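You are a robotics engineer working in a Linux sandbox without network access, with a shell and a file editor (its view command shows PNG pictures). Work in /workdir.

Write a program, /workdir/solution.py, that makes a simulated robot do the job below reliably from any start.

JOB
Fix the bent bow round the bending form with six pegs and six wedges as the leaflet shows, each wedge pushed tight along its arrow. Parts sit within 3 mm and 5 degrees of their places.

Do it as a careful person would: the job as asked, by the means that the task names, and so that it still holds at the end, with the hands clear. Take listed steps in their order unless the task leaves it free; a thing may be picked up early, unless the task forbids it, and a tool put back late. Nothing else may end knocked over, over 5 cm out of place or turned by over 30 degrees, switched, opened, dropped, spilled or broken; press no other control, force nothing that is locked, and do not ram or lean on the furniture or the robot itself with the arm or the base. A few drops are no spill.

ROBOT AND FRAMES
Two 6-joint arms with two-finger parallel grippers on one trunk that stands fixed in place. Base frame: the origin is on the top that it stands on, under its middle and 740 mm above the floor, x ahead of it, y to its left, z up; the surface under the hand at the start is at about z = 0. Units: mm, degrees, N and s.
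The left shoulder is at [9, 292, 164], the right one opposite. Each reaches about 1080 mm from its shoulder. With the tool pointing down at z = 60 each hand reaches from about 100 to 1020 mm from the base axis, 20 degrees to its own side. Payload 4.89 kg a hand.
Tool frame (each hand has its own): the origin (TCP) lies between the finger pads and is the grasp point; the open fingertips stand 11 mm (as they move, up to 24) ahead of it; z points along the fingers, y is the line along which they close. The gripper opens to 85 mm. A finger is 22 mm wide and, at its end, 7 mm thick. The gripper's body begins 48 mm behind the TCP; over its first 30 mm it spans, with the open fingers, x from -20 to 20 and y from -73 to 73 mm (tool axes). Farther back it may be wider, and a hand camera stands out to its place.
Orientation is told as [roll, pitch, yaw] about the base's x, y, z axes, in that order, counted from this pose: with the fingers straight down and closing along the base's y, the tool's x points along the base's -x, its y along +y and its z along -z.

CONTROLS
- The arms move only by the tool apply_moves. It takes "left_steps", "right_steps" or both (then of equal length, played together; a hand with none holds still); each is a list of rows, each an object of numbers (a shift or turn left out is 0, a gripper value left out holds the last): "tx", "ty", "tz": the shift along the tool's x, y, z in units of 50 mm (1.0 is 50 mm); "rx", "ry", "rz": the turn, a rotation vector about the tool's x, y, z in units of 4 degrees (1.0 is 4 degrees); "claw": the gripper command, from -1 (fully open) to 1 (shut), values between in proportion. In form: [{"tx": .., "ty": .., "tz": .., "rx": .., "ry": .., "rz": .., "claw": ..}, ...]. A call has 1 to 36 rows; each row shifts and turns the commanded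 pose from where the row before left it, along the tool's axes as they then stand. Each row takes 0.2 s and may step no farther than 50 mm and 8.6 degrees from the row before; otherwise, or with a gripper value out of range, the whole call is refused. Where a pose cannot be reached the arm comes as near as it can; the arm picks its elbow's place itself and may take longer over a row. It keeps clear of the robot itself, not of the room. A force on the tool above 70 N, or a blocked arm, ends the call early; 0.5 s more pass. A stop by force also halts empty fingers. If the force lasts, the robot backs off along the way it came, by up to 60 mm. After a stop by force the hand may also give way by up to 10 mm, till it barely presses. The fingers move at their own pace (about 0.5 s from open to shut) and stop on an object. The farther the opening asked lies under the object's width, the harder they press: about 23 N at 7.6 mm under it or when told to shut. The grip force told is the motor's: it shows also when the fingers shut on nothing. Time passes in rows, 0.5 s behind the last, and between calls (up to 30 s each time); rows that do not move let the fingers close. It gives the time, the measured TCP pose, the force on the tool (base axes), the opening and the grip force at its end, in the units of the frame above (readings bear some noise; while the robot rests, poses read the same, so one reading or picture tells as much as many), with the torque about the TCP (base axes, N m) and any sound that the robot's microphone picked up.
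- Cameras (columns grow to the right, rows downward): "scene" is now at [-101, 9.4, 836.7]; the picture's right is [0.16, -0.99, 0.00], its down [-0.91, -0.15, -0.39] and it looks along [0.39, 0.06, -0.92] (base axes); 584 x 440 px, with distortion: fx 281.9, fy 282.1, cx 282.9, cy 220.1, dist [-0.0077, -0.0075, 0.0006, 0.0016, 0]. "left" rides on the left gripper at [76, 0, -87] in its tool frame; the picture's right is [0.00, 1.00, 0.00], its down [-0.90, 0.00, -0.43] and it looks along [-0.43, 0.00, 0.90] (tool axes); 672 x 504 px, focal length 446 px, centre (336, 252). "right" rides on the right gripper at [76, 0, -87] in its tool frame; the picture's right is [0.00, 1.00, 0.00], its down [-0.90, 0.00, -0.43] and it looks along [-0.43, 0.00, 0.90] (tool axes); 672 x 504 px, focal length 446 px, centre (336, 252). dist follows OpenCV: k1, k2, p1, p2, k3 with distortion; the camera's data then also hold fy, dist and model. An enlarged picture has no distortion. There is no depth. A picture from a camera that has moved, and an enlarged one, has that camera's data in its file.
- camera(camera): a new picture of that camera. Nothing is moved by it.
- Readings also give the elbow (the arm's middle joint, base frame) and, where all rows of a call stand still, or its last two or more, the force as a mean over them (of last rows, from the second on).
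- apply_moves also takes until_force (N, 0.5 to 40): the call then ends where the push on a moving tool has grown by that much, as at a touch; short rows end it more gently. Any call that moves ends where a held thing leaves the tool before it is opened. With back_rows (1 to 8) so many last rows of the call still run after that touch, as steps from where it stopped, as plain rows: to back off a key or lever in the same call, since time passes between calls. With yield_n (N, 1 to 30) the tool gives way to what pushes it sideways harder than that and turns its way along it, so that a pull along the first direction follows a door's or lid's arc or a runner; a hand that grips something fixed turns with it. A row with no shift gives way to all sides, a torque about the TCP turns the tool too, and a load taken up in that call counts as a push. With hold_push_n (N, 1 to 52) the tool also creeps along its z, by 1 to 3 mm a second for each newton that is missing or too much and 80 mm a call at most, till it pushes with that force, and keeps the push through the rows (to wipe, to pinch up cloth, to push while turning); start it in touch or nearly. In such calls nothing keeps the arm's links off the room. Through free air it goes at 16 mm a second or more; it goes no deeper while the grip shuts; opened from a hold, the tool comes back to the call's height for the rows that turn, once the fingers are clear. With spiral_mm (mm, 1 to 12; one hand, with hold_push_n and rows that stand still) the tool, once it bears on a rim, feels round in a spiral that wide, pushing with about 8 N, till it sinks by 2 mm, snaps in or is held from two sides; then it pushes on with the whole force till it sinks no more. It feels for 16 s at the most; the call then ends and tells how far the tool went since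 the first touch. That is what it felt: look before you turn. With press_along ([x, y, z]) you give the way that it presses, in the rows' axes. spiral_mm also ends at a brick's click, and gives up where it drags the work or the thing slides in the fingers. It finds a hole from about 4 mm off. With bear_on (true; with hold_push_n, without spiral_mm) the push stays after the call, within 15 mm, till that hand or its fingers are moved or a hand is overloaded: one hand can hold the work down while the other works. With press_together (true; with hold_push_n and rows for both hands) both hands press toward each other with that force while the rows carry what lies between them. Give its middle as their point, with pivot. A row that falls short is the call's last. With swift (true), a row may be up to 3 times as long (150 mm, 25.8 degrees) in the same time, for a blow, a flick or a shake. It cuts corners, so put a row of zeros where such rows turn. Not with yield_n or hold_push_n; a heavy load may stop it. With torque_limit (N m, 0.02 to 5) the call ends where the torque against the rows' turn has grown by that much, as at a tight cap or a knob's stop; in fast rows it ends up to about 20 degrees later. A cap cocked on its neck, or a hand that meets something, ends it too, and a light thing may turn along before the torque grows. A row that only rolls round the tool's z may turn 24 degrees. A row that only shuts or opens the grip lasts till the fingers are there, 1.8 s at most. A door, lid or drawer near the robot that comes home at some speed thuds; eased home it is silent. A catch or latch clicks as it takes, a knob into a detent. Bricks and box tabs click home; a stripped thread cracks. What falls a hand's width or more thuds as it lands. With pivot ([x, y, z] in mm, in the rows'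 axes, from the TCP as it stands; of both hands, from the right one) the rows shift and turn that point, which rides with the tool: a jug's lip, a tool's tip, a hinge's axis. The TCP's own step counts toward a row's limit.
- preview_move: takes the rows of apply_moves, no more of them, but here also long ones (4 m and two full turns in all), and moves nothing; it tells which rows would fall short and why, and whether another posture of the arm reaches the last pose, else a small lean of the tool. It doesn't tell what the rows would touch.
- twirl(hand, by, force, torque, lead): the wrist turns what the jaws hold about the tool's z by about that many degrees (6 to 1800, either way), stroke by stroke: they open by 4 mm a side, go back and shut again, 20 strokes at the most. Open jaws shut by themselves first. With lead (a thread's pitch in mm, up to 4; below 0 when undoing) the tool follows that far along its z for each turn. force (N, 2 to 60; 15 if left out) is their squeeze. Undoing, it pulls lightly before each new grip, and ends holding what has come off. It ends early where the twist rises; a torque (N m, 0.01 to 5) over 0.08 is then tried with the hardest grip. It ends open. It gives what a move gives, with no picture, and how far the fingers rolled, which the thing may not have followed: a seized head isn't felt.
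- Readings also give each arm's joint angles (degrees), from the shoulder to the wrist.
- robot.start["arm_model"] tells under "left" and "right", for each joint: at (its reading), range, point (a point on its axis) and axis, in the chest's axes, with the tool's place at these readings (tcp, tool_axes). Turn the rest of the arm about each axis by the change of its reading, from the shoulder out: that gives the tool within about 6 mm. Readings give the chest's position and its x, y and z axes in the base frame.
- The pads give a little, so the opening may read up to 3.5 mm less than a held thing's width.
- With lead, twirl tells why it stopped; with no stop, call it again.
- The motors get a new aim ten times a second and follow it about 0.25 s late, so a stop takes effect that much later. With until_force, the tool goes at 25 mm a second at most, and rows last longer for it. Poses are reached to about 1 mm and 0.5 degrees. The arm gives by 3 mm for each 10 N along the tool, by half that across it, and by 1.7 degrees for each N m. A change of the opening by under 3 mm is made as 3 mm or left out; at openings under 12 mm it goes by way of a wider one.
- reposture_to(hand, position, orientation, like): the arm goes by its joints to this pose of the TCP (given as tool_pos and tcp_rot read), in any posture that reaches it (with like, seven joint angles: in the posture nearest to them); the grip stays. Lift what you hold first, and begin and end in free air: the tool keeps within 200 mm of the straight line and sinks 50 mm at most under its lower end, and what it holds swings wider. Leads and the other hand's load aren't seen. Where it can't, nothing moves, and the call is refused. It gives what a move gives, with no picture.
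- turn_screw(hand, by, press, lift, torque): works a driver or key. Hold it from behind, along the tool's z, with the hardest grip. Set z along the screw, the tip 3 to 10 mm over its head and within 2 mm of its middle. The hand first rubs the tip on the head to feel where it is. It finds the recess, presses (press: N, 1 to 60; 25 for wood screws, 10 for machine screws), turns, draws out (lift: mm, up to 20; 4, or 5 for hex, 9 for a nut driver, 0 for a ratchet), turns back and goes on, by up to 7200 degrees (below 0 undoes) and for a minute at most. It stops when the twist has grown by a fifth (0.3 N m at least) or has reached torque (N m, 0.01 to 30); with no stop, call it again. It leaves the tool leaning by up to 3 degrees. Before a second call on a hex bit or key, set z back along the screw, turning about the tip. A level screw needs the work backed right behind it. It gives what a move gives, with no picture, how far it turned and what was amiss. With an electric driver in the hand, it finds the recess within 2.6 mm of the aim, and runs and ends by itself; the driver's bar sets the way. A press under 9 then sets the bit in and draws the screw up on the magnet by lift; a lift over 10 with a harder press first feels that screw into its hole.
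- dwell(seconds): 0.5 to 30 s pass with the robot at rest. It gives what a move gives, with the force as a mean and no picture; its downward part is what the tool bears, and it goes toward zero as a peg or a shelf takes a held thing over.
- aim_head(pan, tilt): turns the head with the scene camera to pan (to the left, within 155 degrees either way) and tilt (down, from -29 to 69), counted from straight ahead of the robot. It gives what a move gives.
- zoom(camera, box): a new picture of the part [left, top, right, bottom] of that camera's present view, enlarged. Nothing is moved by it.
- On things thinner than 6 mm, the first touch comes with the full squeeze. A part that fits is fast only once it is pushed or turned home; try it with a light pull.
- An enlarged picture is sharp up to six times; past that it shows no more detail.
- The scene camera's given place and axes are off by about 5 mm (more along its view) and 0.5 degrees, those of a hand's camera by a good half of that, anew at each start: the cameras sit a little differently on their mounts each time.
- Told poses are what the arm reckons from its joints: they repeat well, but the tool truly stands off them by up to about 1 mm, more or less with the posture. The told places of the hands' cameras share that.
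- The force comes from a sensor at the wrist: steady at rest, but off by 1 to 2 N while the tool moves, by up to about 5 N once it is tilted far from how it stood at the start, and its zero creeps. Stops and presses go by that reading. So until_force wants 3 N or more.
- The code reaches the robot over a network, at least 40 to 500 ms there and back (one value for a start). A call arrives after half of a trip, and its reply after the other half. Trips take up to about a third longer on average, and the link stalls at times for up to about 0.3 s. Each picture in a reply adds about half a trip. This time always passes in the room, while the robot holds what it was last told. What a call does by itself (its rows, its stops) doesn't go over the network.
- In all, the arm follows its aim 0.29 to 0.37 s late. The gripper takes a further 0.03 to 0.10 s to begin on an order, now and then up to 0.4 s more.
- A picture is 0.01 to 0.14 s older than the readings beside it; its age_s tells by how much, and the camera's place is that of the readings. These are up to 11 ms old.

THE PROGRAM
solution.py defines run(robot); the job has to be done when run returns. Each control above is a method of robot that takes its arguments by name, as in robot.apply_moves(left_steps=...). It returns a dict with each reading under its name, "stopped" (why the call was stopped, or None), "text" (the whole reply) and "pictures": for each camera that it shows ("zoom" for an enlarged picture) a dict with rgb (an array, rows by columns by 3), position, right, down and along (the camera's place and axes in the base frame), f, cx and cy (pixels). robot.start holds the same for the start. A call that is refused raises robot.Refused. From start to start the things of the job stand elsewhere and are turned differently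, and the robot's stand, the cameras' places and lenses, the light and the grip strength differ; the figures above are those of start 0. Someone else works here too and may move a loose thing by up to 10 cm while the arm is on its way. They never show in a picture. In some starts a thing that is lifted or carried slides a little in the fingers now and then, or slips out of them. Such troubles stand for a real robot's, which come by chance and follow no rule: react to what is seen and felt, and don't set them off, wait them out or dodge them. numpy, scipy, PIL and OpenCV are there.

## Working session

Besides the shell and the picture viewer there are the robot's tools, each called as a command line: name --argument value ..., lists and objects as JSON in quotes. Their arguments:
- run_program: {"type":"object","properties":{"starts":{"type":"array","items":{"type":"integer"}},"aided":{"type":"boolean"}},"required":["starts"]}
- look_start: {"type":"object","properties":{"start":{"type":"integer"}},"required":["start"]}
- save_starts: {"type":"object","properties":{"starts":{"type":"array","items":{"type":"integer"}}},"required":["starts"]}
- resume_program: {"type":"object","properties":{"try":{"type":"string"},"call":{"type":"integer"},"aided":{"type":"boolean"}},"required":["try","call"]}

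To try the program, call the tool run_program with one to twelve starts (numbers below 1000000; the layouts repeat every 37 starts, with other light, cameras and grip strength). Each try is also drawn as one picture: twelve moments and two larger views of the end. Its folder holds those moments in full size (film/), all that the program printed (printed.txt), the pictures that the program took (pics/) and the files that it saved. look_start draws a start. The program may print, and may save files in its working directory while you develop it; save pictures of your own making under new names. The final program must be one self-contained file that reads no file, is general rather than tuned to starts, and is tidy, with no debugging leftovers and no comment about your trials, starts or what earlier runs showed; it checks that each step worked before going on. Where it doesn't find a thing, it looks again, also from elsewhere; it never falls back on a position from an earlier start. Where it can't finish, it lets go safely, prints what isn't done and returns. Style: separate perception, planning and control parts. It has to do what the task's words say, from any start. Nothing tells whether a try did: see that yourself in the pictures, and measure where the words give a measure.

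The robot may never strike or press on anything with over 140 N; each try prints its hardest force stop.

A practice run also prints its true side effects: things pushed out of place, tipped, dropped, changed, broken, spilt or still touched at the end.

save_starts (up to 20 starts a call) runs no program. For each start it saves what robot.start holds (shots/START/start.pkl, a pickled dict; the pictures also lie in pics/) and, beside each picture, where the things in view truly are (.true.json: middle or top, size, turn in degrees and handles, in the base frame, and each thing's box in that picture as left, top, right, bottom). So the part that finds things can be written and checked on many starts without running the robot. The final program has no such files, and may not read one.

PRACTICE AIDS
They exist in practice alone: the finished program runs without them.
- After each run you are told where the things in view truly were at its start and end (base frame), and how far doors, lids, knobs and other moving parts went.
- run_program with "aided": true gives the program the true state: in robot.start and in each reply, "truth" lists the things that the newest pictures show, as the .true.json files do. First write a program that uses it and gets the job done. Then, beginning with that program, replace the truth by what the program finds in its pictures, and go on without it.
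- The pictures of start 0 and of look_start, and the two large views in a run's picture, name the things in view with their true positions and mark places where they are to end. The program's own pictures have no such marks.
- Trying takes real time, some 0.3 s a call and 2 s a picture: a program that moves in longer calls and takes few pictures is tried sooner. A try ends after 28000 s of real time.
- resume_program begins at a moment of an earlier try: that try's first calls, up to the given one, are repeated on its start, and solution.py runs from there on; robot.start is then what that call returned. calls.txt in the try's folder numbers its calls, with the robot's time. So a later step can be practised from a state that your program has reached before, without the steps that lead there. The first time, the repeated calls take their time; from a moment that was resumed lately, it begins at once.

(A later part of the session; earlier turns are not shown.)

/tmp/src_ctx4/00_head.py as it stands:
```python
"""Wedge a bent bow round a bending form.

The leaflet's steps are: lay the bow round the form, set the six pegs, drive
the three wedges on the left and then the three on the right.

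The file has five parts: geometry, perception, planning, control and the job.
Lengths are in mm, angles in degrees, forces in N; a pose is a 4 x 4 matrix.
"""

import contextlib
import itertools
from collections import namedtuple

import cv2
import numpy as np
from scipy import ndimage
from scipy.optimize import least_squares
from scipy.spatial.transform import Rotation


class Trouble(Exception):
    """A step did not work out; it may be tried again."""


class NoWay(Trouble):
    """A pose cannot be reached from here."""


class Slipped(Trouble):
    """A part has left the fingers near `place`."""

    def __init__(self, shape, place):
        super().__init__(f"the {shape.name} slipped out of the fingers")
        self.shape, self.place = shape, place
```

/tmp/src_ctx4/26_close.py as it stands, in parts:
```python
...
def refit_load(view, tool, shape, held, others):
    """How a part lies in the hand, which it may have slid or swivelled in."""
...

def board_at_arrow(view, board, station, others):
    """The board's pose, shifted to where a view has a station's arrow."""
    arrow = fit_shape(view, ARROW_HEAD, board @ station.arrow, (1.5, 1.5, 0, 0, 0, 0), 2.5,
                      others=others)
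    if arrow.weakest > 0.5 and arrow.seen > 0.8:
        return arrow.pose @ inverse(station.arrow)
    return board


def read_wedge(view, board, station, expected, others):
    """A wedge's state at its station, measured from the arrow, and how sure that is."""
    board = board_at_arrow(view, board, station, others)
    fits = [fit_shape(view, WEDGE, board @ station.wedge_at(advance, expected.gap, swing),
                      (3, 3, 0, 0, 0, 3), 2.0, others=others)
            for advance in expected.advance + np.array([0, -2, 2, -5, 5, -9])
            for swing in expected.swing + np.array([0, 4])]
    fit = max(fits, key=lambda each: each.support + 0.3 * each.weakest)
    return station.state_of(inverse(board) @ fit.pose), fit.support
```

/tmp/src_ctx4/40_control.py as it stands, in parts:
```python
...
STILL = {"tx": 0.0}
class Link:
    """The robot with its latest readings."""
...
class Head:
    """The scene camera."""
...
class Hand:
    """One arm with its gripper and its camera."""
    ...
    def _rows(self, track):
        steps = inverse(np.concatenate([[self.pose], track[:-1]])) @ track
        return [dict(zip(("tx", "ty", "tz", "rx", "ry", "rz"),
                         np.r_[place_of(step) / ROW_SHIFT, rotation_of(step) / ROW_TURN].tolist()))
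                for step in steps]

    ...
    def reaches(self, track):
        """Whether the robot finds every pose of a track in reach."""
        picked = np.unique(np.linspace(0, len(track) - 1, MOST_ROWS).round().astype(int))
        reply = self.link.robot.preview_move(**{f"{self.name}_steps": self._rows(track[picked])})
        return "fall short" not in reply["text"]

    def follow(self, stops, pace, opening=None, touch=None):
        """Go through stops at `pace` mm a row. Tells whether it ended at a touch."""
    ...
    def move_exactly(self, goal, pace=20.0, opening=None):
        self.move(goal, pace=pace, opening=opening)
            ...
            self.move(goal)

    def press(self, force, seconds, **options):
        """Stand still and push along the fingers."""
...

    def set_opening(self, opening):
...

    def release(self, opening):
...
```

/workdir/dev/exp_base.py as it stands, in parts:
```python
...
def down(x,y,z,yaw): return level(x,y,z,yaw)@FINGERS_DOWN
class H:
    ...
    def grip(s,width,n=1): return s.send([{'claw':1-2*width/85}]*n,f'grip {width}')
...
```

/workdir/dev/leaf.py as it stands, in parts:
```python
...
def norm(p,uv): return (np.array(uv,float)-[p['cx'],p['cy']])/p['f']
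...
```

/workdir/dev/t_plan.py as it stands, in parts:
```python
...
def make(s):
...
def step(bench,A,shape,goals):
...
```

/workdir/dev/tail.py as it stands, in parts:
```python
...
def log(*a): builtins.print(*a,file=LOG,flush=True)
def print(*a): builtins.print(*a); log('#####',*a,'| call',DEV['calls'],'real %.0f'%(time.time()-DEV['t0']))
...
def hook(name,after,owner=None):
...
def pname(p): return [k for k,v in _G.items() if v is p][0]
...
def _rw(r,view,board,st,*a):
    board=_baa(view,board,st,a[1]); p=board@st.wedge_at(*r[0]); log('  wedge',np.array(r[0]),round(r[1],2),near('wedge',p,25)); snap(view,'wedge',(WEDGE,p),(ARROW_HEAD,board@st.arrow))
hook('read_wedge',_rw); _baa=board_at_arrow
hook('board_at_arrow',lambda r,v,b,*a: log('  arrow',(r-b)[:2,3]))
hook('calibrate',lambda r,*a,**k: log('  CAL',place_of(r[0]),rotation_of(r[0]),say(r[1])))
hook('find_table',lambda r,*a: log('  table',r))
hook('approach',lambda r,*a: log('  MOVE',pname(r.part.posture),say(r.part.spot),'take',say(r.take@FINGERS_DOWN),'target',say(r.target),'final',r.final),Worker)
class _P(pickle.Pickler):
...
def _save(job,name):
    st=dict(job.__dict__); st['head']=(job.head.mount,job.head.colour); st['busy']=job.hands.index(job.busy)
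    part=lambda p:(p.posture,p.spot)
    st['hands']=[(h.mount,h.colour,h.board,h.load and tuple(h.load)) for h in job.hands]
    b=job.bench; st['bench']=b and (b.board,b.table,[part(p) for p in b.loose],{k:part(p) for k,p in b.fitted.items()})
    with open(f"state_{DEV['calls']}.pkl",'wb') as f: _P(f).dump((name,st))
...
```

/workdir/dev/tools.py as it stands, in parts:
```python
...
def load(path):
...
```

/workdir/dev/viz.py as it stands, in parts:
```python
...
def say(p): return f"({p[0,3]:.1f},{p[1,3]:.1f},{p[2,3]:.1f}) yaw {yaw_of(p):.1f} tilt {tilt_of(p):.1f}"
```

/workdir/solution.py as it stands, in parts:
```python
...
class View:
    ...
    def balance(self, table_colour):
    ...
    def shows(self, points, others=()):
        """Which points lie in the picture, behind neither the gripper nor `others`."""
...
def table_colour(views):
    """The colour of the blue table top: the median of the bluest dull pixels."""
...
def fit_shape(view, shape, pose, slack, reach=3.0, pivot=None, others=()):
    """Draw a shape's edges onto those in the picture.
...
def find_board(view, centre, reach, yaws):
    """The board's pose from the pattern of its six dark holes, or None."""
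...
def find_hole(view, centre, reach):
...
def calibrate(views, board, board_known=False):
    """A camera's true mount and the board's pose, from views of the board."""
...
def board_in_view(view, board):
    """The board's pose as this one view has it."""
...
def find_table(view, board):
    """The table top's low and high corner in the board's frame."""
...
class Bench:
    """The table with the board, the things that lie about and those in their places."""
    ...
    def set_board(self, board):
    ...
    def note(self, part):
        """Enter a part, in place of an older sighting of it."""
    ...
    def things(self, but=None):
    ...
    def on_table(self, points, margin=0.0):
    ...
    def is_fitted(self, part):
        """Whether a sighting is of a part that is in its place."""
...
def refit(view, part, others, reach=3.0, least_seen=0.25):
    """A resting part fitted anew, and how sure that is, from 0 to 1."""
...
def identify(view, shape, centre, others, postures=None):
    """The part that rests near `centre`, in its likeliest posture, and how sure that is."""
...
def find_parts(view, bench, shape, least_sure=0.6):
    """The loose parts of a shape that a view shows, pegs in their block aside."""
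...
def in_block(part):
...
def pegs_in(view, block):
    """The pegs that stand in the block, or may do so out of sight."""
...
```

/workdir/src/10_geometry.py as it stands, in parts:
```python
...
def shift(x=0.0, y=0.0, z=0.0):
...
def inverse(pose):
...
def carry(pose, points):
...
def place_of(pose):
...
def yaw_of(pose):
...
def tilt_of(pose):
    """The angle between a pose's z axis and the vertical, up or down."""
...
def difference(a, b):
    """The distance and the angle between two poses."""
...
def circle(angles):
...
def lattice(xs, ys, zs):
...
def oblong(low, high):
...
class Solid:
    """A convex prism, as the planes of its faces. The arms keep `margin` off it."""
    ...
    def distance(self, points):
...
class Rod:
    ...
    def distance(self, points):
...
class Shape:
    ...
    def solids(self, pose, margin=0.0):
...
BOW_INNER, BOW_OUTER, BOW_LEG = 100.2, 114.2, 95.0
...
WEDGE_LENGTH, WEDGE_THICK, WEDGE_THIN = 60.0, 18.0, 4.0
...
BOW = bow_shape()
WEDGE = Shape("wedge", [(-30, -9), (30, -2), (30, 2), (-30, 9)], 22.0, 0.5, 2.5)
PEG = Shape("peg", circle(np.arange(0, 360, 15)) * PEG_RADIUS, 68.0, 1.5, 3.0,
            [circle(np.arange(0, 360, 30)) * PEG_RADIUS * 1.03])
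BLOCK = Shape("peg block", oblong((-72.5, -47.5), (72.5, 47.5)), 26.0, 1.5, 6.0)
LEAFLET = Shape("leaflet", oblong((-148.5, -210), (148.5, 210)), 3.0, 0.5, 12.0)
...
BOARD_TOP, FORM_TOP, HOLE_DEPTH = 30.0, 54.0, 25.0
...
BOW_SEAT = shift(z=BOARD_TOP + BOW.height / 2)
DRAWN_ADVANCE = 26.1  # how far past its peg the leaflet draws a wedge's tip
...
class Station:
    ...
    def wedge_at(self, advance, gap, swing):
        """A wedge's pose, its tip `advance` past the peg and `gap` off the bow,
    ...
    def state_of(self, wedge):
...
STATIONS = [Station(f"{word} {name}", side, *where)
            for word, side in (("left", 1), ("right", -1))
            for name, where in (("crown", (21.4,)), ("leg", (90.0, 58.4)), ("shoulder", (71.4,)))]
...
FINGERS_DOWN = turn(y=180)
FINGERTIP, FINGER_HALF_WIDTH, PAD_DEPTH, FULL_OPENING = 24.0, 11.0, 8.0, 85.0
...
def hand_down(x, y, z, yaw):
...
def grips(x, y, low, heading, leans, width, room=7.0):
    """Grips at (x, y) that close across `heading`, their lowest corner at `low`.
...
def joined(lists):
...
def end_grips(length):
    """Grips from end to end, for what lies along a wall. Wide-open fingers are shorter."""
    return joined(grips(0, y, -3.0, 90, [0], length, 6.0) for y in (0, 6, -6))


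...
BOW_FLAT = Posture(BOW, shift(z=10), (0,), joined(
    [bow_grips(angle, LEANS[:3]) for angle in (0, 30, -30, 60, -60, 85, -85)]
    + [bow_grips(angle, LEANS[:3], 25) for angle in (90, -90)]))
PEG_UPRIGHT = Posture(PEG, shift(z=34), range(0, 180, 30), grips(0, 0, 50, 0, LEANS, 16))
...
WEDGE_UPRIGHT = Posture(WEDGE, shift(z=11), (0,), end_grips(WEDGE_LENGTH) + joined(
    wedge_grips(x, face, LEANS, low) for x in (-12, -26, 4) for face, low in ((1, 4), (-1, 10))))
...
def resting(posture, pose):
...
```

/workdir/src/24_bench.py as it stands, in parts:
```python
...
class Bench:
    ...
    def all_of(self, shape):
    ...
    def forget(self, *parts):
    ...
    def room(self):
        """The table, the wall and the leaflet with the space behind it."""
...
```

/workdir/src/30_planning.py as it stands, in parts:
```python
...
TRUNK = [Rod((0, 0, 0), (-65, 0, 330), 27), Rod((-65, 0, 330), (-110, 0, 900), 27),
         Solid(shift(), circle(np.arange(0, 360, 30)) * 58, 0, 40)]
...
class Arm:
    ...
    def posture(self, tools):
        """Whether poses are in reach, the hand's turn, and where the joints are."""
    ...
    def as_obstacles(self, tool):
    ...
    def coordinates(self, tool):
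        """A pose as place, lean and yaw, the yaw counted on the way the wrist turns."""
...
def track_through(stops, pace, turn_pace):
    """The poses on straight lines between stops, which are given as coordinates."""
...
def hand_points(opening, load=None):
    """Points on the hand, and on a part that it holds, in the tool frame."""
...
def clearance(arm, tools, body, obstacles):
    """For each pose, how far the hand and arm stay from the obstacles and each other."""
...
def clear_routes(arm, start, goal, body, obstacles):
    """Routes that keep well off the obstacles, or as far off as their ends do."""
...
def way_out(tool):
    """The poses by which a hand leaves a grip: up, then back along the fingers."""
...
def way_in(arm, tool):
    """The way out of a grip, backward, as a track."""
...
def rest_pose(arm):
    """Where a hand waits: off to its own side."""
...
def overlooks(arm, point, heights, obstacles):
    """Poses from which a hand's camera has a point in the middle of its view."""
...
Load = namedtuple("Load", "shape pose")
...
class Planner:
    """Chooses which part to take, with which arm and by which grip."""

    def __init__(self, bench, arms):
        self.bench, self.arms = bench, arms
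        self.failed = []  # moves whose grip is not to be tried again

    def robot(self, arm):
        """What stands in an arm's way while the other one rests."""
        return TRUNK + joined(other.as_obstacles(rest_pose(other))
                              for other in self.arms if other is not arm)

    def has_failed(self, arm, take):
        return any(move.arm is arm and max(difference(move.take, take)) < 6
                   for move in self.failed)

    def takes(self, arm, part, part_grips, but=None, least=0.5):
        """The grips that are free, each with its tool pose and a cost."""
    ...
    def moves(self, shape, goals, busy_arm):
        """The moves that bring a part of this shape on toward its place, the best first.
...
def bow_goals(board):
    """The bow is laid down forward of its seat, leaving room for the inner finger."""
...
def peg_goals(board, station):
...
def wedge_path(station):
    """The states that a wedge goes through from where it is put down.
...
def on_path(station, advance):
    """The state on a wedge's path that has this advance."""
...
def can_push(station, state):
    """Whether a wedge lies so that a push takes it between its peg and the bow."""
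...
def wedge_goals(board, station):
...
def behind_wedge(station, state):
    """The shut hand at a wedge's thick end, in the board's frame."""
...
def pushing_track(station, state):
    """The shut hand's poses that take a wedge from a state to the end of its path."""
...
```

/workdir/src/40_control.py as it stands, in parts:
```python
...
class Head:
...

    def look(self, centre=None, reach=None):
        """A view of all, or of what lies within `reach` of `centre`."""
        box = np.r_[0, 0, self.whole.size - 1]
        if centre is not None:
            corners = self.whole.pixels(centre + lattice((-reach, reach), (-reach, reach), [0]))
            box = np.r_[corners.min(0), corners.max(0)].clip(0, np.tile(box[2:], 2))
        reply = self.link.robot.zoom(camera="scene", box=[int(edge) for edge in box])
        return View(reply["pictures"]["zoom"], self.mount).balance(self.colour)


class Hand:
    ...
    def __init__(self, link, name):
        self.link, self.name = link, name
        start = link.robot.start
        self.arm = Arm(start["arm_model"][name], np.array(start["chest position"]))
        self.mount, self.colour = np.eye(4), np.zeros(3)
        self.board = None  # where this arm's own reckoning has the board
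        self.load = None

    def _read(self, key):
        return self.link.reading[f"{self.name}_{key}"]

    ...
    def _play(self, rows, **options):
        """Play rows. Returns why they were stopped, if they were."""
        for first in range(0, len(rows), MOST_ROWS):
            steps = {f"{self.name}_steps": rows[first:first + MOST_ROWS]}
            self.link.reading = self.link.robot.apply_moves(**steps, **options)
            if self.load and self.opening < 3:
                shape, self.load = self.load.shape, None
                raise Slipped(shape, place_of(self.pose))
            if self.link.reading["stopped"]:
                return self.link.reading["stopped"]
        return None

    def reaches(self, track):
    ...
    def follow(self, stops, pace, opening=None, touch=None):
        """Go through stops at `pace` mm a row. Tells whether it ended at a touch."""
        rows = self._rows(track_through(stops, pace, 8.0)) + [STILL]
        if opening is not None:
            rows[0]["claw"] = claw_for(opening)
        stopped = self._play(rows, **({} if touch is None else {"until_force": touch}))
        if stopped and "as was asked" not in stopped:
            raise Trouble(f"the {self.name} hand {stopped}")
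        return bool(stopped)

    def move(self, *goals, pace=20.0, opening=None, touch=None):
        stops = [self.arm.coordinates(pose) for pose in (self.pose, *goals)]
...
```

```bash
cd /workdir; cat > /tmp/d.py <<'EOF'
import sys; sys.path.insert(0,'/workdir/dev')
from t_plan import *
for s in range(37):
    bench,A,v=make(s); out=[]
    for w in bench.all_of(WEDGE):
        pts=carry(w.pose,WEDGE.points); d={k:min(x.distance(pts).min() for x in sol) for k,sol in dict(board=bench.fixture[:1],block=joined(b.solids for b in bench.all_of(BLOCK)) or bench.fixture[:1],leaf=bench.room()[2:],trunk=TRUNK[2:]).items()}
        k=min(d,key=d.get)
        if d[k]<14: out.append(f'{k} {d[k]:.0f} {say(inverse(bench.board)@w.spot)}')
    if out: print(s,out)
for s,xy in((2,(213,-65)),(22,(242,-199))):
    bench,A,v=make(s); P=Planner(bench,A); w=min(bench.all_of(WEDGE),key=lambda p:np.linalg.norm(p.spot[:2,3]-xy))
    bench.forget(*[x for x in bench.loose if x is not w and x.shape in(WEDGE,PEG,BOW)])
    print(s,say(bench.board),[(round(c),round(g.width),round(tilt_of(t))) for a in A[1:] for g,t,c in P.takes(a,w,WEDGE_UPRIGHT.shifting,least=-4)])
EOF
python3 /tmp/d.py
```

```text
2 ['board 8 (-139.5,-109.5,0.0) yaw 78.0 tilt 0.0', 'block 12 (4.5,-300.5,0.0) yaw -179.0 tilt 0.0']
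5 ['board 2 (-104.5,-185.0,0.0) yaw 155.0 tilt 0.0']
9 ['trunk 10 (-214.5,-158.5,0.0) yaw -72.0 tilt 0.0']
22 ['board -7 (-113.5,-180.5,0.0) yaw -162.0 tilt 0.0']
25 ['board 14 (-159.5,-154.0,0.0) yaw 120.0 tilt 0.0']
27 ['board 11 (-20.0,-191.5,0.0) yaw -178.0 tilt 0.0']
2 (352.5,44.5,0.0) yaw 0.0 tilt 0.0 [(180, 60, 0), (180, 60, 0)]
22 (355.5,-18.5,0.0) yaw 0.0 tilt 0.0 []
```

```bash
cd /workdir; python3 - <<'EOF'
p='src/10_geometry.py'; s=open(p).read()
s=s.replace('''    return joined(grips(0, y, -3.0, 90, [0], length, 6.0) for y in (0, 6, -6))
''','''    return joined(grips(0, (front + rear) / 2, -3.0, 90 + np.degrees((front - rear) / length),
                        [0], length, 6.0)
                  for front, rear in itertools.product((0, 8, -8), repeat=2))
''')
open(p,'w').write(s)

p='src/40_control.py'; s=open(p).read()
s=s.replace('''    def look(self, centre=None, reach=None):
        """A view of all''','''    def aim(self, pan, tilt):
        self.link.reading = self.link.robot.aim_head(pan=pan, tilt=tilt)
        self.whole = self.look()

    def look(self, centre=None, reach=None):
        """A view of all''')
s=s.replace('''        self.load = None

    def _read''','''        self.load = None
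        self.taken = None  # the move by which the load was picked up

    def _read''')
s=s.replace('''            if self.load and self.opening < 3:
                shape, self.load = self.load.shape, None
                raise Slipped(shape, place_of(self.pose))
            if self.link.reading["stopped"]:
                return self.link.reading["stopped"]
        return None
''','''            stopped = self.link.reading["stopped"]
            if self.load and (self.opening < 3 or "left the tool" in (stopped or "")):
                (shape, held), self.load = self.load, None
                raise Slipped(shape, carry(self.pose @ held, shape.centre))
            if stopped:
                return stopped
        return None
''')
s=s.replace('''        rows = self._rows(track_through(stops, pace, 8.0)) + [STILL]
''','''        track = track_through(stops, pace, 8.0)
        rows = self._rows(track) + [STILL]
''')
s=s.replace('''            raise Trouble(f"the {self.name} hand {stopped}")
''','''            raise Trouble(f"the {self.name} hand {stopped}")
        if not stopped and difference(self.pose, track[-1])[0] > 8:
            raise NoWay(f"the {self.name} hand fell short")
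''')
open(p,'w').write(s)
EOF
cat > src/50_job.py <<'EOF'
# =============================================================================
# The job
# =============================================================================

ATTEMPTS = 8
HEAD_AIMS = [(0, 65), (15, 60), (-15, 60)]
TIGHT_ADVANCE = 27.9  # the play of bow and peg is used up by here
TIGHT_FORCE = 5.0
SEATED_ADVANCE = (DRAWN_ADVANCE, DRAWN_ADVANCE + 2.7)
SEATED_SWING = 3.5


class Mover:
    """Gets the hands about the bench."""

    def __init__(self, robot):
        self.link = Link(robot)
        self.head = Head(self.link)
        self.hands = [Hand(self.link, name) for name in ("left", "right")]
        self.busy = self.hands[0]
        self.bench = None

    def other(self, hand):
        return self.hands[hand is self.hands[0]]

    def obstacles(self, hand):
        other = self.other(hand)
        robot = TRUNK + other.arm.as_obstacles(other.pose)
        if other.load:
            robot += other.load.shape.solids(other.pose @ other.load.pose)
        if self.bench is None:
            return robot + [Solid(shift(), oblong((350, -2000), (2000, 2000)), 0, 290)]
        return robot + self.bench.room() + self.bench.things()

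    def travel(self, hand, goal, opening=None, onward=()):
        """Go by a clear route. The poses `onward` have to be in reach from there."""
        body = hand_points(max(hand.opening, opening or 0), hand.load)
        routes = clear_routes(hand.arm, hand.pose, goal, body, self.obstacles(hand))
        beyond = [hand.arm.coordinates(pose) for pose in onward]
        for stops in itertools.islice(routes, 4):
            if hand.reaches(track_through(stops + beyond, 30, 12)):
                hand.follow(stops, 30 if hand.load else 45, opening)
                return
        raise NoWay(f"the {hand.name} hand finds no clear way")

    def rest(self, hand):
        if difference(hand.pose, rest_pose(hand.arm))[0] > 10:
            self.travel(hand, rest_pose(hand.arm))

    def make_way_for(self, hand):
        self.rest(self.other(hand))
        self.busy = hand

    def rise(self, hand, height):
        """Straight up, till the fingertips are at least so high."""
        lack = height - carry(hand.pose, (0, 0, FINGERTIP))[2]
        if lack > 1:
            hand.move(shift(z=lack) @ hand.pose)


class Finder(Mover):
    """Looks for the things on the bench."""

    def get_ready(self):
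        """Find the furniture and the parts, and calibrate the three cameras."""
        for hand in self.hands:
            self.rise(hand, 315)
        for hand in self.hands:
            self.rest(hand)
        self.bench = self.find_bench()
        self.survey(BLOCK, BOW, WEDGE)
        for hand in self.hands[::-1]:
            self.calibrate_hand(hand)
        self.rest(self.busy)
        self.bench.set_board(self.busy.board)
        close = self.head.look(place_of(self.bench.board), 190)
        self.head.mount, _ = calibrate([close], self.bench.board, board_known=True)
        self.bench.forget(*self.bench.all_of(WEDGE))
        self.survey(LEAFLET, BLOCK, BOW, WEDGE)

    def find_bench(self):
        """The board, the table and the leaflet; the head turns till it sees them."""
        for aim in [None] + HEAD_AIMS:
            if aim:
                self.head.aim(*aim)
            whole = self.head.look()
            self.head.colour = table_colour([whole])
            board = find_board(whole, (400, 0), 300, np.arange(-30, 31, 2))
            if board is not None:
                bench = Bench(board, find_table(whole.balance(self.head.colour), board))
                bench.loose = find_parts(whole, bench, LEAFLET)
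                if bench.loose:
                    return bench
        raise Trouble("the board with its leaflet was not found")

    def calibrate_hand(self, hand):
        self.make_way_for(hand)
        views = []
        for yaw, height in ((90, 200), (30, 270), (-30, 170), (-90, 230), (-170, 200)):
            yaw *= hand.arm.side
            x, y, _ = place_of(self.bench.board) - circle(yaw) * (0.15 * height + 20)
            with contextlib.suppress(NoWay):
                self.travel(hand, hand_down(x, y, height, yaw), opening=0)
                views.append(hand.look())
        if len(views) < 3:
            raise Trouble(f"the {hand.name} hand cannot get over the board")
        hand.mount, hand.board = calibrate(views, self.bench.board)
        hand.colour = table_colour(views)

    def take_stock(self, view, shape):
        """Enter the parts of a shape that a view shows, and return them."""
        found = find_parts(view, self.bench, shape)
        for part in found:
            self.bench.note(part)
            if shape is BLOCK:
                self.bench.forget(*filter(in_block, self.bench.loose))
                self.bench.loose += pegs_in(view, part)
        return found

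    def survey(self, *shapes):
        """Look the table over with the scene camera."""
        low, high = self.bench.table
        small = [shape for shape in shapes if shape in (PEG, WEDGE)]
        large = [shape for shape in shapes if shape not in small]
        if large:
            whole = self.head.look()
            for shape in large:
                for part in find_parts(whole, self.bench, shape, least_sure=0.45):
                    self.take_stock(self.head.look(part.centre, 260), shape)
        if small:
            for share in lattice((1 / 4, 3 / 4), (1 / 6, 1 / 2, 5 / 6), [0]):
                centre = carry(self.bench.board, np.r_[low + (high - low) * share[:2], 0])
                view = self.head.look(centre, 235)
                for shape in small:
                    self.take_stock(view, shape)

    def look_over(self, point, heights=(230, 280)):
        """A view of a place from above by the nearer hand, or None."""
        point = point * (1, 1, 0)
        for hand in sorted(self.hands, key=lambda each: np.linalg.norm(point - each.arm.base)
                           - 150 * (each is self.busy)):
            self.make_way_for(hand)
            for pose in overlooks(hand.arm, point, heights, self.obstacles(hand))[:4]:
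                with contextlib.suppress(NoWay):
                    self.travel(hand, pose, opening=0)
                    return hand.look()
        return None

    def look_for(self, shape, point):
        """Look from above for a kind of part round a place. Tells whether any is there."""
        view, bench = self.look_over(point), self.bench
        if view is None:
            return False
        bench.forget(*(part for part in bench.all_of(shape) if not in_block(part) and view.shows(
            carry(part.pose, shape.sparse), bench.things(part)).mean() > 0.8))
        if shape is PEG and self.take_stock(view, BLOCK) and any(map(in_block, bench.loose)):
            self.take_stock(view, PEG)
            return True
        return bool(self.take_stock(view, shape))

    def search(self, shape):
        """Look everywhere: with the scene camera, then from above, spot by spot."""
        for hand in self.hands:
            self.rest(hand)
        self.survey(*[BLOCK] * (shape is PEG), shape)
        spots = self.bench.spots(200).reshape(-1, 3) + (100, 100, 0)
        spots = sorted(spots[self.bench.on_table(spots)],
                       key=lambda spot: np.linalg.norm(spot - place_of(self.bench.board)))
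        for spot in [part.centre for part in self.bench.all_of(shape)] + spots:
            if self.look_for(shape, spot):
                return
        raise Trouble(f"no {shape.name} was found")


class Handler(Finder):
    """Picks parts up and puts them down."""

    def __init__(self, robot):
        super().__init__(robot)
        self.failed = []  # moves whose grip is not to be tried again

    def approach(self, shape, goals):
        """Bring a hand over the part that is best to take. Returns the move."""
        if not self.bench.all_of(shape):
            self.search(shape)
        planner = Planner(self.bench, [hand.arm for hand in self.hands], self.failed)
        for move in itertools.islice(planner.moves(shape, goals, self.busy.arm), 40):
            hand = self.hands[move.arm is self.hands[1].arm]
            self.make_way_for(hand)
            lifted, hover = way_out(move.take)
            try:
                self.travel(hand, hover, move.grip.opening, (lifted, shift(z=-6) @ move.take))
                return move
            except NoWay:
                self.failed.append(move)
        self.failed.clear()
        self.bench.forget(*self.bench.all_of(shape))
        raise Trouble(f"no {shape.name} can be reached")

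    def look_again(self, part):
        """Find out what has become of a part that is not where it was."""
        self.bench.forget(part)
        holders = self.bench.all_of(BLOCK) * in_block(part)
        self.look_for(part.shape, (holders + [part])[0].centre)

    def confirm(self, move):
        """Look at a part from over it. Returns the move as corrected, if it still holds."""
        hand, bench, old = self.busy, self.bench, move.part
        view, others = hand.look(), bench.things(but=old)
        part, sure = refit(view, old, others, 4.0, least_seen=0.1)
        if old.shape is not BOW and not in_block(old):
            part, sure = max((part, sure), identify(view, old.shape, place_of(old.spot), others),
                             key=lambda pair: pair[1])
        if sure < 0.5 or bench.is_fitted(part):
            self.look_again(old)
            return None
        bench.forget(old)
        bench.note(part)
        take = part.pose @ inverse(old.pose) @ move.take
        if part.posture is not old.posture or max(difference(take, move.take)) > 12:
            return None
        gaps = clearance(hand.arm, way_in(hand.arm, take), hand_points(move.grip.opening),
                         bench.room()[1:] + bench.things(but=part))
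        return move._replace(part=part, take=take) if gaps.min() > 0 else None

    def pick(self, move):
        """Take a part and lift it. Tells whether the fingers have it."""
        hand = self.busy
        hand.move(way_out(move.take)[0], move.take, pace=5, touch=6)
        if difference(hand.pose, move.take)[0] < 3.5:
            hand.set_opening(0)
        if abs(hand.opening - move.grip.width) > 4.5:
            hand.set_opening(move.grip.opening)
            hand.move(*way_out(hand.pose), pace=12)
            self.failed.append(move)
            self.look_again(move.part)
            return False
        hand.load, hand.taken = Load(move.part.shape, inverse(hand.pose) @ move.part.pose), move
        self.bench.forget(move.part)
        hand.move(*way_out(hand.pose), pace=12)
        return True

    def check_load(self, hand, view, tool):
        """Measure how the load lies in the hand, which is at `tool` for this view."""
        held, support = refit_load(view, tool, *hand.load, self.bench.things())
        if support > 0.5:
            hand.load = Load(hand.load.shape, held)

    def lower(self, hand, target):
        """Bring the load down on a pose till it bears on what is under it."""
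        give = target @ inverse(hand.load.pose)
        hand.move_exactly(shift(z=26) @ give, pace=12)
        hand.move(shift(z=-6) @ give, pace=4, touch=6)

    def park(self, hand, posture, target):
        """Put the load down where it can be taken anew."""
        self.travel(hand, way_out(target @ inverse(hand.load.pose))[1])
        if posture.shape is not BOW:
            self.check_load(hand, hand.look(), hand.pose)
        self.lower(hand, target)
        hand.release(hand.taken.grip.opening)
        self.bench.note(resting(posture, target))
        hand.move(*way_out(hand.pose), pace=12)

    def fetch(self, shape, goals):
        """Get a part into a hand, held so that it can go to its place. Returns the move."""
        for _ in range(14):
            if shape is BOW:
                for bow in self.bench.all_of(BOW):
                    self.look_for(BOW, bow.centre)
            move = self.confirm(self.approach(shape, goals))
            if move is not None and self.pick(move):
                if not move.parked:
                    return move
                self.park(self.busy, move.parked, move.target)
        raise Trouble(f"no {shape.name} could be taken")

    def let_go(self, hand):
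        """Lift a hand clear, and put what it holds back where it came from."""
        self.rise(hand, 100)
        if hand.load:
            self.failed.append(hand.taken)
            try:
                self.park(hand, hand.taken.part.posture, hand.taken.part.pose)
            except NoWay:
                hand.move(shift(z=FINGERTIP - hand.pose[2, 3]) @ hand.pose, pace=5, touch=6)
                hand.release(hand.taken.grip.opening)
                self.rise(hand, 100)

    def recover(self, trouble):
        """Get the hands free and clear, and find what has fallen."""
        for hand in self.hands:
            self.let_go(hand)
        if isinstance(trouble, Lost):
            for point in (trouble.place, place_of(self.bench.board)):
                self.look_for(trouble.shape, point)


class Job(Handler):
    """The leaflet's steps."""

    def on_board(self, hand, pose):
        """A pose on the bench, as one arm's own reckoning has it."""
        return hand.board @ inverse(self.bench.board) @ pose

    # ---- the bow

    def lay_bow(self):
        move = self.fetch(BOW, bow_goals(self.bench.board))
        hand, helper = self.busy, self.other(self.busy)
        target = self.on_board(hand, move.target)
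        self.travel(hand, shift(z=55) @ target @ inverse(hand.load.pose))
        self.travel(helper, helper.board @ hand_down(-75, 0, 240, 0), opening=0)
        if not any(self.lower_bow(hand, helper, target) for _ in range(3)):
            raise Trouble("the bow does not go round the form")
        hand.release(24)
        self.bench.note(resting(BOW_FLAT, move.target))
        self.rise(hand, 90)
        laid = inverse(hand.board) @ target
        for _ in range(3):
            self.push_bow(hand, laid)
            laid, support = read_bow(helper.look(), helper.board, self.bench.fixture)
            if support > 0.6 and max(difference(laid, BOW_SEAT)) < 1.6:
                self.bench.forget(*self.bench.all_of(BOW))
                self.bench.fitted[BOW] = resting(BOW_FLAT, self.bench.board @ BOW_SEAT)
                return
        raise Lost(BOW, place_of(self.bench.board), "does not sit round the form")

    def lower_bow(self, hand, helper, target):
        """Lower the bow as the other hand watches. Tells whether it lies flat on the board."""
        def measure():
            view = helper.look()
            self.check_load(hand, view,
                            board_in_view(view, helper.board) @ inverse(hand.board) @ hand.pose)

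        measure()
        self.lower(hand, target)
        measure()
        if max(difference(hand.pose @ hand.load.pose, target)) < 4:
            return True
        hand.move(shift(z=55) @ hand.pose, pace=12)
        return False

    def push_bow(self, hand, laid):
        """Push the crown home with the shut fingers."""
        yaw = 90 * np.sign(yaw_of(inverse(hand.board) @ hand.pose @ FINGERS_DOWN))

        def pusher(gap, height):
            return hand.board @ hand_down(BOW_OUTER + 7 + gap, 0, height + FINGERTIP, yaw)

        hand.move(pusher(laid[0, 3] + 6, 90), opening=0)
        if hand.move(pusher(laid[0, 3] + 6, 44), pace=5, touch=6):
            raise Lost(BOW, place_of(self.bench.board), "does not lie where it was put")
        hand.move(pusher(-6, 44), pace=3, touch=15)
        hand.move(pusher(15, 44), pusher(15, 110))

    # ---- the pegs

    def set_peg(self, station):
        move = self.fetch(PEG, peg_goals(self.bench.board, station))
        hand = self.busy
        target = self.on_board(hand, move.target)
        if not any(self.insert_peg(hand, station, target.copy()) for _ in range(4)):
            raise Trouble("the peg does not go into its hole")
        hand.release(26)
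        seat = self.bench.board @ station.peg
        proud = self.press_peg(hand, station)
        if proud > 2.5:
            self.bench.note(resting(PEG_UPRIGHT, shift(z=proud) @ seat))
            raise Trouble("the peg does not stand at full depth")
        if proud < -2.5:
            raise Lost(PEG, place_of(seat), "is not in its hole")
        self.bench.fitted[PEG, station] = resting(PEG_UPRIGHT, seat)

    def insert_peg(self, hand, station, target):
        """Tells whether the peg in the hand has gone well into its hole."""
        self.travel(hand, shift(z=75) @ target @ inverse(hand.load.pose))
        view = hand.look()
        self.check_load(hand, view, hand.pose)
        hole = find_hole(view, carry(hand.board, station.hole - (0, 0, 1)), 4)
        if hole is not None:
            target[:2, 3] = hole[:2]
        give = target @ inverse(hand.load.pose)
        hand.move_exactly(shift(z=HOLE_DEPTH + 4) @ give, pace=12)
        hand.move(give, pace=3, touch=8)
        for options in ({}, {"spiral_mm": 4}):
            if hand.pose[2, 3] > give[2, 3] + 3:
                hand.press(15, 2.0, **options)
        if hand.pose[2, 3] < give[2, 3] + 8:
            return True
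        hand.move(shift(z=50) @ hand.pose, pace=8)
        return False

    def press_peg(self, hand, station):
        """Push on a peg's head. Returns how far it is felt to stand above full depth."""
        head = carry(hand.board @ station.peg, (0, 0, PEG.height / 2 + FINGERTIP))
        home = hand_down(*head, yaw_of(hand.pose @ FINGERS_DOWN))
        self.rise(hand, 95)
        hand.move(shift(z=22) @ home, opening=0)
        hand.move(shift(z=-6) @ home, pace=3, touch=10)
        proud = hand.pose[2, 3] - home[2, 3]
        self.rise(hand, 100)
        return proud

    # ---- the wedges

    def drive_wedge(self, station):
        """Bring a wedge to a station if none is there, and see that it ends tight."""
        state = self.wedge_state(station) or self.place_wedge(station)
        pushes = 0
        for _ in range(20):
            board, state = self.sight_wedge(station, state)
            if state.advance > SEATED_ADVANCE[1]:
                self.link.reading = self.link.robot.dwell(seconds=20)  # squeezed wood gives back
            elif (state.advance > SEATED_ADVANCE[0] + 1.0 * (pushes > 0)
                  and abs(state.swing - station.drawn.swing) < SEATED_SWING):
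                self.bench.forget(*self.wedges_at(station))
                self.bench.fitted[WEDGE, station] = resting(
                    WEDGE_UPRIGHT, self.bench.board @ station.wedge_at(*state))
                return
            elif pushes < 4:
                state, pushes = self.push_wedge(self.busy, board, station, state), pushes + 1
            else:
                break
        raise Trouble("the wedge does not come tight in its place")

    def wedges_at(self, station):
        """The loose wedges that lie so that a push takes them home at a station."""
        return [part for part in self.bench.all_of(WEDGE) if part.posture is WEDGE_UPRIGHT
                and can_push(station, station.state_of(inverse(self.bench.board) @ part.pose))]

    def wedge_state(self, station):
        """The state of the wedge that is known to lie at a station, or None."""
        if (WEDGE, station) in self.bench.fitted:
            self.bench.note(self.bench.fitted.pop((WEDGE, station)))
        return next((station.state_of(inverse(self.bench.board) @ part.pose)
                     for part in self.wedges_at(station)), None)

    def place_wedge(self, station):
        """Put a wedge down with its tip between a peg and the bow. Returns its state."""
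        move = self.fetch(WEDGE, wedge_goals(self.bench.board, station))
        hand, state = self.busy, wedge_path(station)[0]
        self.travel(hand, shift(z=60) @ self.on_board(hand, move.target) @ inverse(hand.load.pose))
        view = hand.look()
        board = board_at_arrow(view, hand.board, station, self.bench.things())
        self.check_load(hand, view, hand.pose)
        self.lower(hand, board @ station.wedge_at(*state))
        hand.release(23)
        self.bench.note(resting(WEDGE_UPRIGHT, move.target))
        self.rise(hand, 83)
        return state

    def sight_wedge(self, station, state):
        """Look at a station's wedge from over it. Returns the board's pose and its state."""
        for hand in (self.busy, self.other(self.busy)):
            self.make_way_for(hand)
            behind = hand.board @ behind_wedge(station, on_path(station, state.advance))
            with contextlib.suppress(NoWay):
                self.travel(hand, shift(z=48) @ behind @ shift(x=-10), opening=0, onward=[behind])
                return self.measure_wedge(hand, station, state)
        raise NoWay("no hand gets behind the wedge")

    def measure_wedge(self, hand, station, expected):
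        self.bench.forget(*self.wedges_at(station))
        view, others = hand.look(), self.bench.things()
        board = board_at_arrow(view, hand.board, station, others)
        state, support = read_wedge(view, board, station, expected, others)
        pose = self.bench.board @ station.wedge_at(*state)
        if support < 0.6 or not can_push(station, state):
            raise Lost(WEDGE, place_of(pose), "is not at its peg")
        self.bench.note(resting(WEDGE_UPRIGHT, pose))
        return board, state

    def push_wedge(self, hand, board, station, state):
        """Push a wedge along its arrow till it is tight. Returns its state."""
        start, *track = [board @ pose for pose in pushing_track(station, state)]
        hand.move(shift(z=33) @ start)
        if hand.move(start, pace=5, touch=6):
            raise Lost(WEDGE, place_of(start), "leaves no room for the fingers")
        unloaded = hand.force
        hand.move(*track, pace=3, touch=12)
        way, across = (board @ station.frame)[:3, :2].T
        state = on_path(station, max(state.advance, wedge_path(station)[-1].advance))
        for _ in range(10):
            _, state = self.measure_wedge(hand, station, state)
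            lack, askew = TIGHT_ADVANCE - state.advance, state.swing - station.drawn.swing
            if (lack < 0.25 and abs(askew) < 2.5) or (unloaded - hand.force) @ way > TIGHT_FORCE:
                break
            forward = max(lack - 1, np.clip(lack, 0.2, 1))
            inward = np.clip(np.radians(askew) * WEDGE_LENGTH / 2, -1.2, 1.2)
            hand.move(shift(*(way * forward + across * station.side * inward)) @ hand.pose, pace=1.5)
            state = state._replace(advance=state.advance + forward)
        hand.move(hand.pose @ shift(x=-4), shift(z=48) @ hand.pose @ shift(x=-4), pace=12)
        return state

    def check_wedges(self, stations):
        """Look the wedges over again: driving one can shift the others."""
        for station in stations:
            self.drive_wedge(station)

    # ---- all of it

    def steps(self):
        steps = [("find the parts", self.get_ready), ("lay the bow", self.lay_bow)]
        steps += [(f"set the {each.name} peg", self.set_peg, each) for each in STATIONS]
        for side, done in (("left", STATIONS[:3]), ("right", STATIONS)):
            steps += [(f"drive the {each.name} wedge", self.drive_wedge, each) for each in done[-3:]]
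            steps += [(f"check the wedges with the {side} ones in", self.check_wedges, done)]
        return steps

    def attempt(self, name, step, *arguments):
        """Try a step till it has worked. Tells whether it has."""
        trouble = None
        for _ in range(ATTEMPTS):
            try:
                if trouble:
                    self.recover(trouble)
                step(*arguments)
            except (Trouble, self.link.robot.Refused) as new:
                print(f"{name}: {new}")
                trouble = new
            else:
                print(f"done: {name}")
                self.failed.clear()
                return True
        return False

    def withdraw(self):
        for action, hand in itertools.product((self.let_go, self.rest), self.hands):
            with contextlib.suppress(Trouble, self.link.robot.Refused):
                action(hand)


def run(robot):
    job = Job(robot)
    steps = job.steps()
    while steps and job.attempt(*steps[0]):
        steps.pop(0)
    job.withdraw()
    for name, *_ in steps:
        print(f"NOT DONE: {name}")
EOF
python3 - <<'EOF'
p='/workdir/src/00_head.py'; s=open(p).read()
a=s.index('class Slipped')
s=s[:a]+'''class Lost(Trouble):
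    """A part is not where it should be, and has to be looked for near `place`."""

    def __init__(self, shape, place, what):
        super().__init__(f"the {shape.name} {what}")
        self.shape, self.place = shape, place


'''
open(p,'w').write(s)
p='/workdir/src/40_control.py'; s=open(p).read()
s=s.replace('raise Slipped(shape, carry(self.pose @ held, shape.centre))','raise Lost(shape, carry(self.pose @ held, shape.centre), "slipped from the hand")')
open(p,'w').write(s)
p='/workdir/src/30_planning.py'; s=open(p).read()
s=s.replace('''    """Chooses which part to take, with which arm and by which grip."""

    def __init__(self, bench, arms):
        self.bench, self.arms = bench, arms
        self.failed = []  # moves whose grip is not to be tried again
''','''    """Chooses which part to take, with which arm and by which grip.

    The grips of the moves in `failed` are not offered again.
    """

    def __init__(self, bench, arms, failed):
        self.bench, self.arms, self.failed = bench, arms, failed
''')
open(p,'w').write(s)
p='/workdir/src/26_close.py'; s=open(p).read()
s=s.replace('''    """A wedge's state at its station, measured from the arrow, and how sure that is."""
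    board = board_at_arrow(view, board, station, others)
''','''    """A wedge's state at its station, and how sure that is."""
''')
s=s.replace('''def board_at_arrow''','''def read_bow(view, board, others):
    """The pose of the bow near its seat, in the board's frame, and how sure that is."""
    board = board_in_view(view, board)
    fit = max((fit_shape(view, BOW, board @ shift(x=ahead) @ BOW_SEAT, (3, 3, 0, 0, 0, 2),
                         others=others) for ahead in range(0, 40, 5)),
              key=lambda each: each.support)
    return inverse(board) @ fit.pose, fit.support


def board_at_arrow''')
open(p,'w').write(s)
p='/workdir/dev/tail.py'; s=open(p).read()
s=s.replace("    board=_baa(view,board,st,a[1]); p=board","    p=board").replace("; _baa=board_at_arrow","")
s=s.replace("'final',r.final),Worker)","'parked',r.parked and pname(r.parked),'w',round(r.grip.width)),Handler)")
s=s.replace("st=dict(job.__dict__);","st=dict(job.__dict__,failed=[]);")
s=s.replace("hook('find_table'","hook('read_bow',lambda r,*a: log('  bow',say(r[0]),round(r[1],2)))\nhook('find_table'")
open(p,'w').write(s)
EOF
sed -i 's/Planner(bench,A)/Planner(bench,A,[])/' dev/t_plan.py; ./build.sh dev/tail.py && python3 -m pyflakes solution.py 2>&1 | head; cd /workdir; ./build.sh; python3 dev/t_plan.py 2 22;  ./build.sh dev/tail.py
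```

```text
python3.13: No module named pyflakes
2 L | R R | R R R R L Rr0e>R 9
22 L | R R | R R R R NONE[(array([ 242., -199.]), -162)] 7
```

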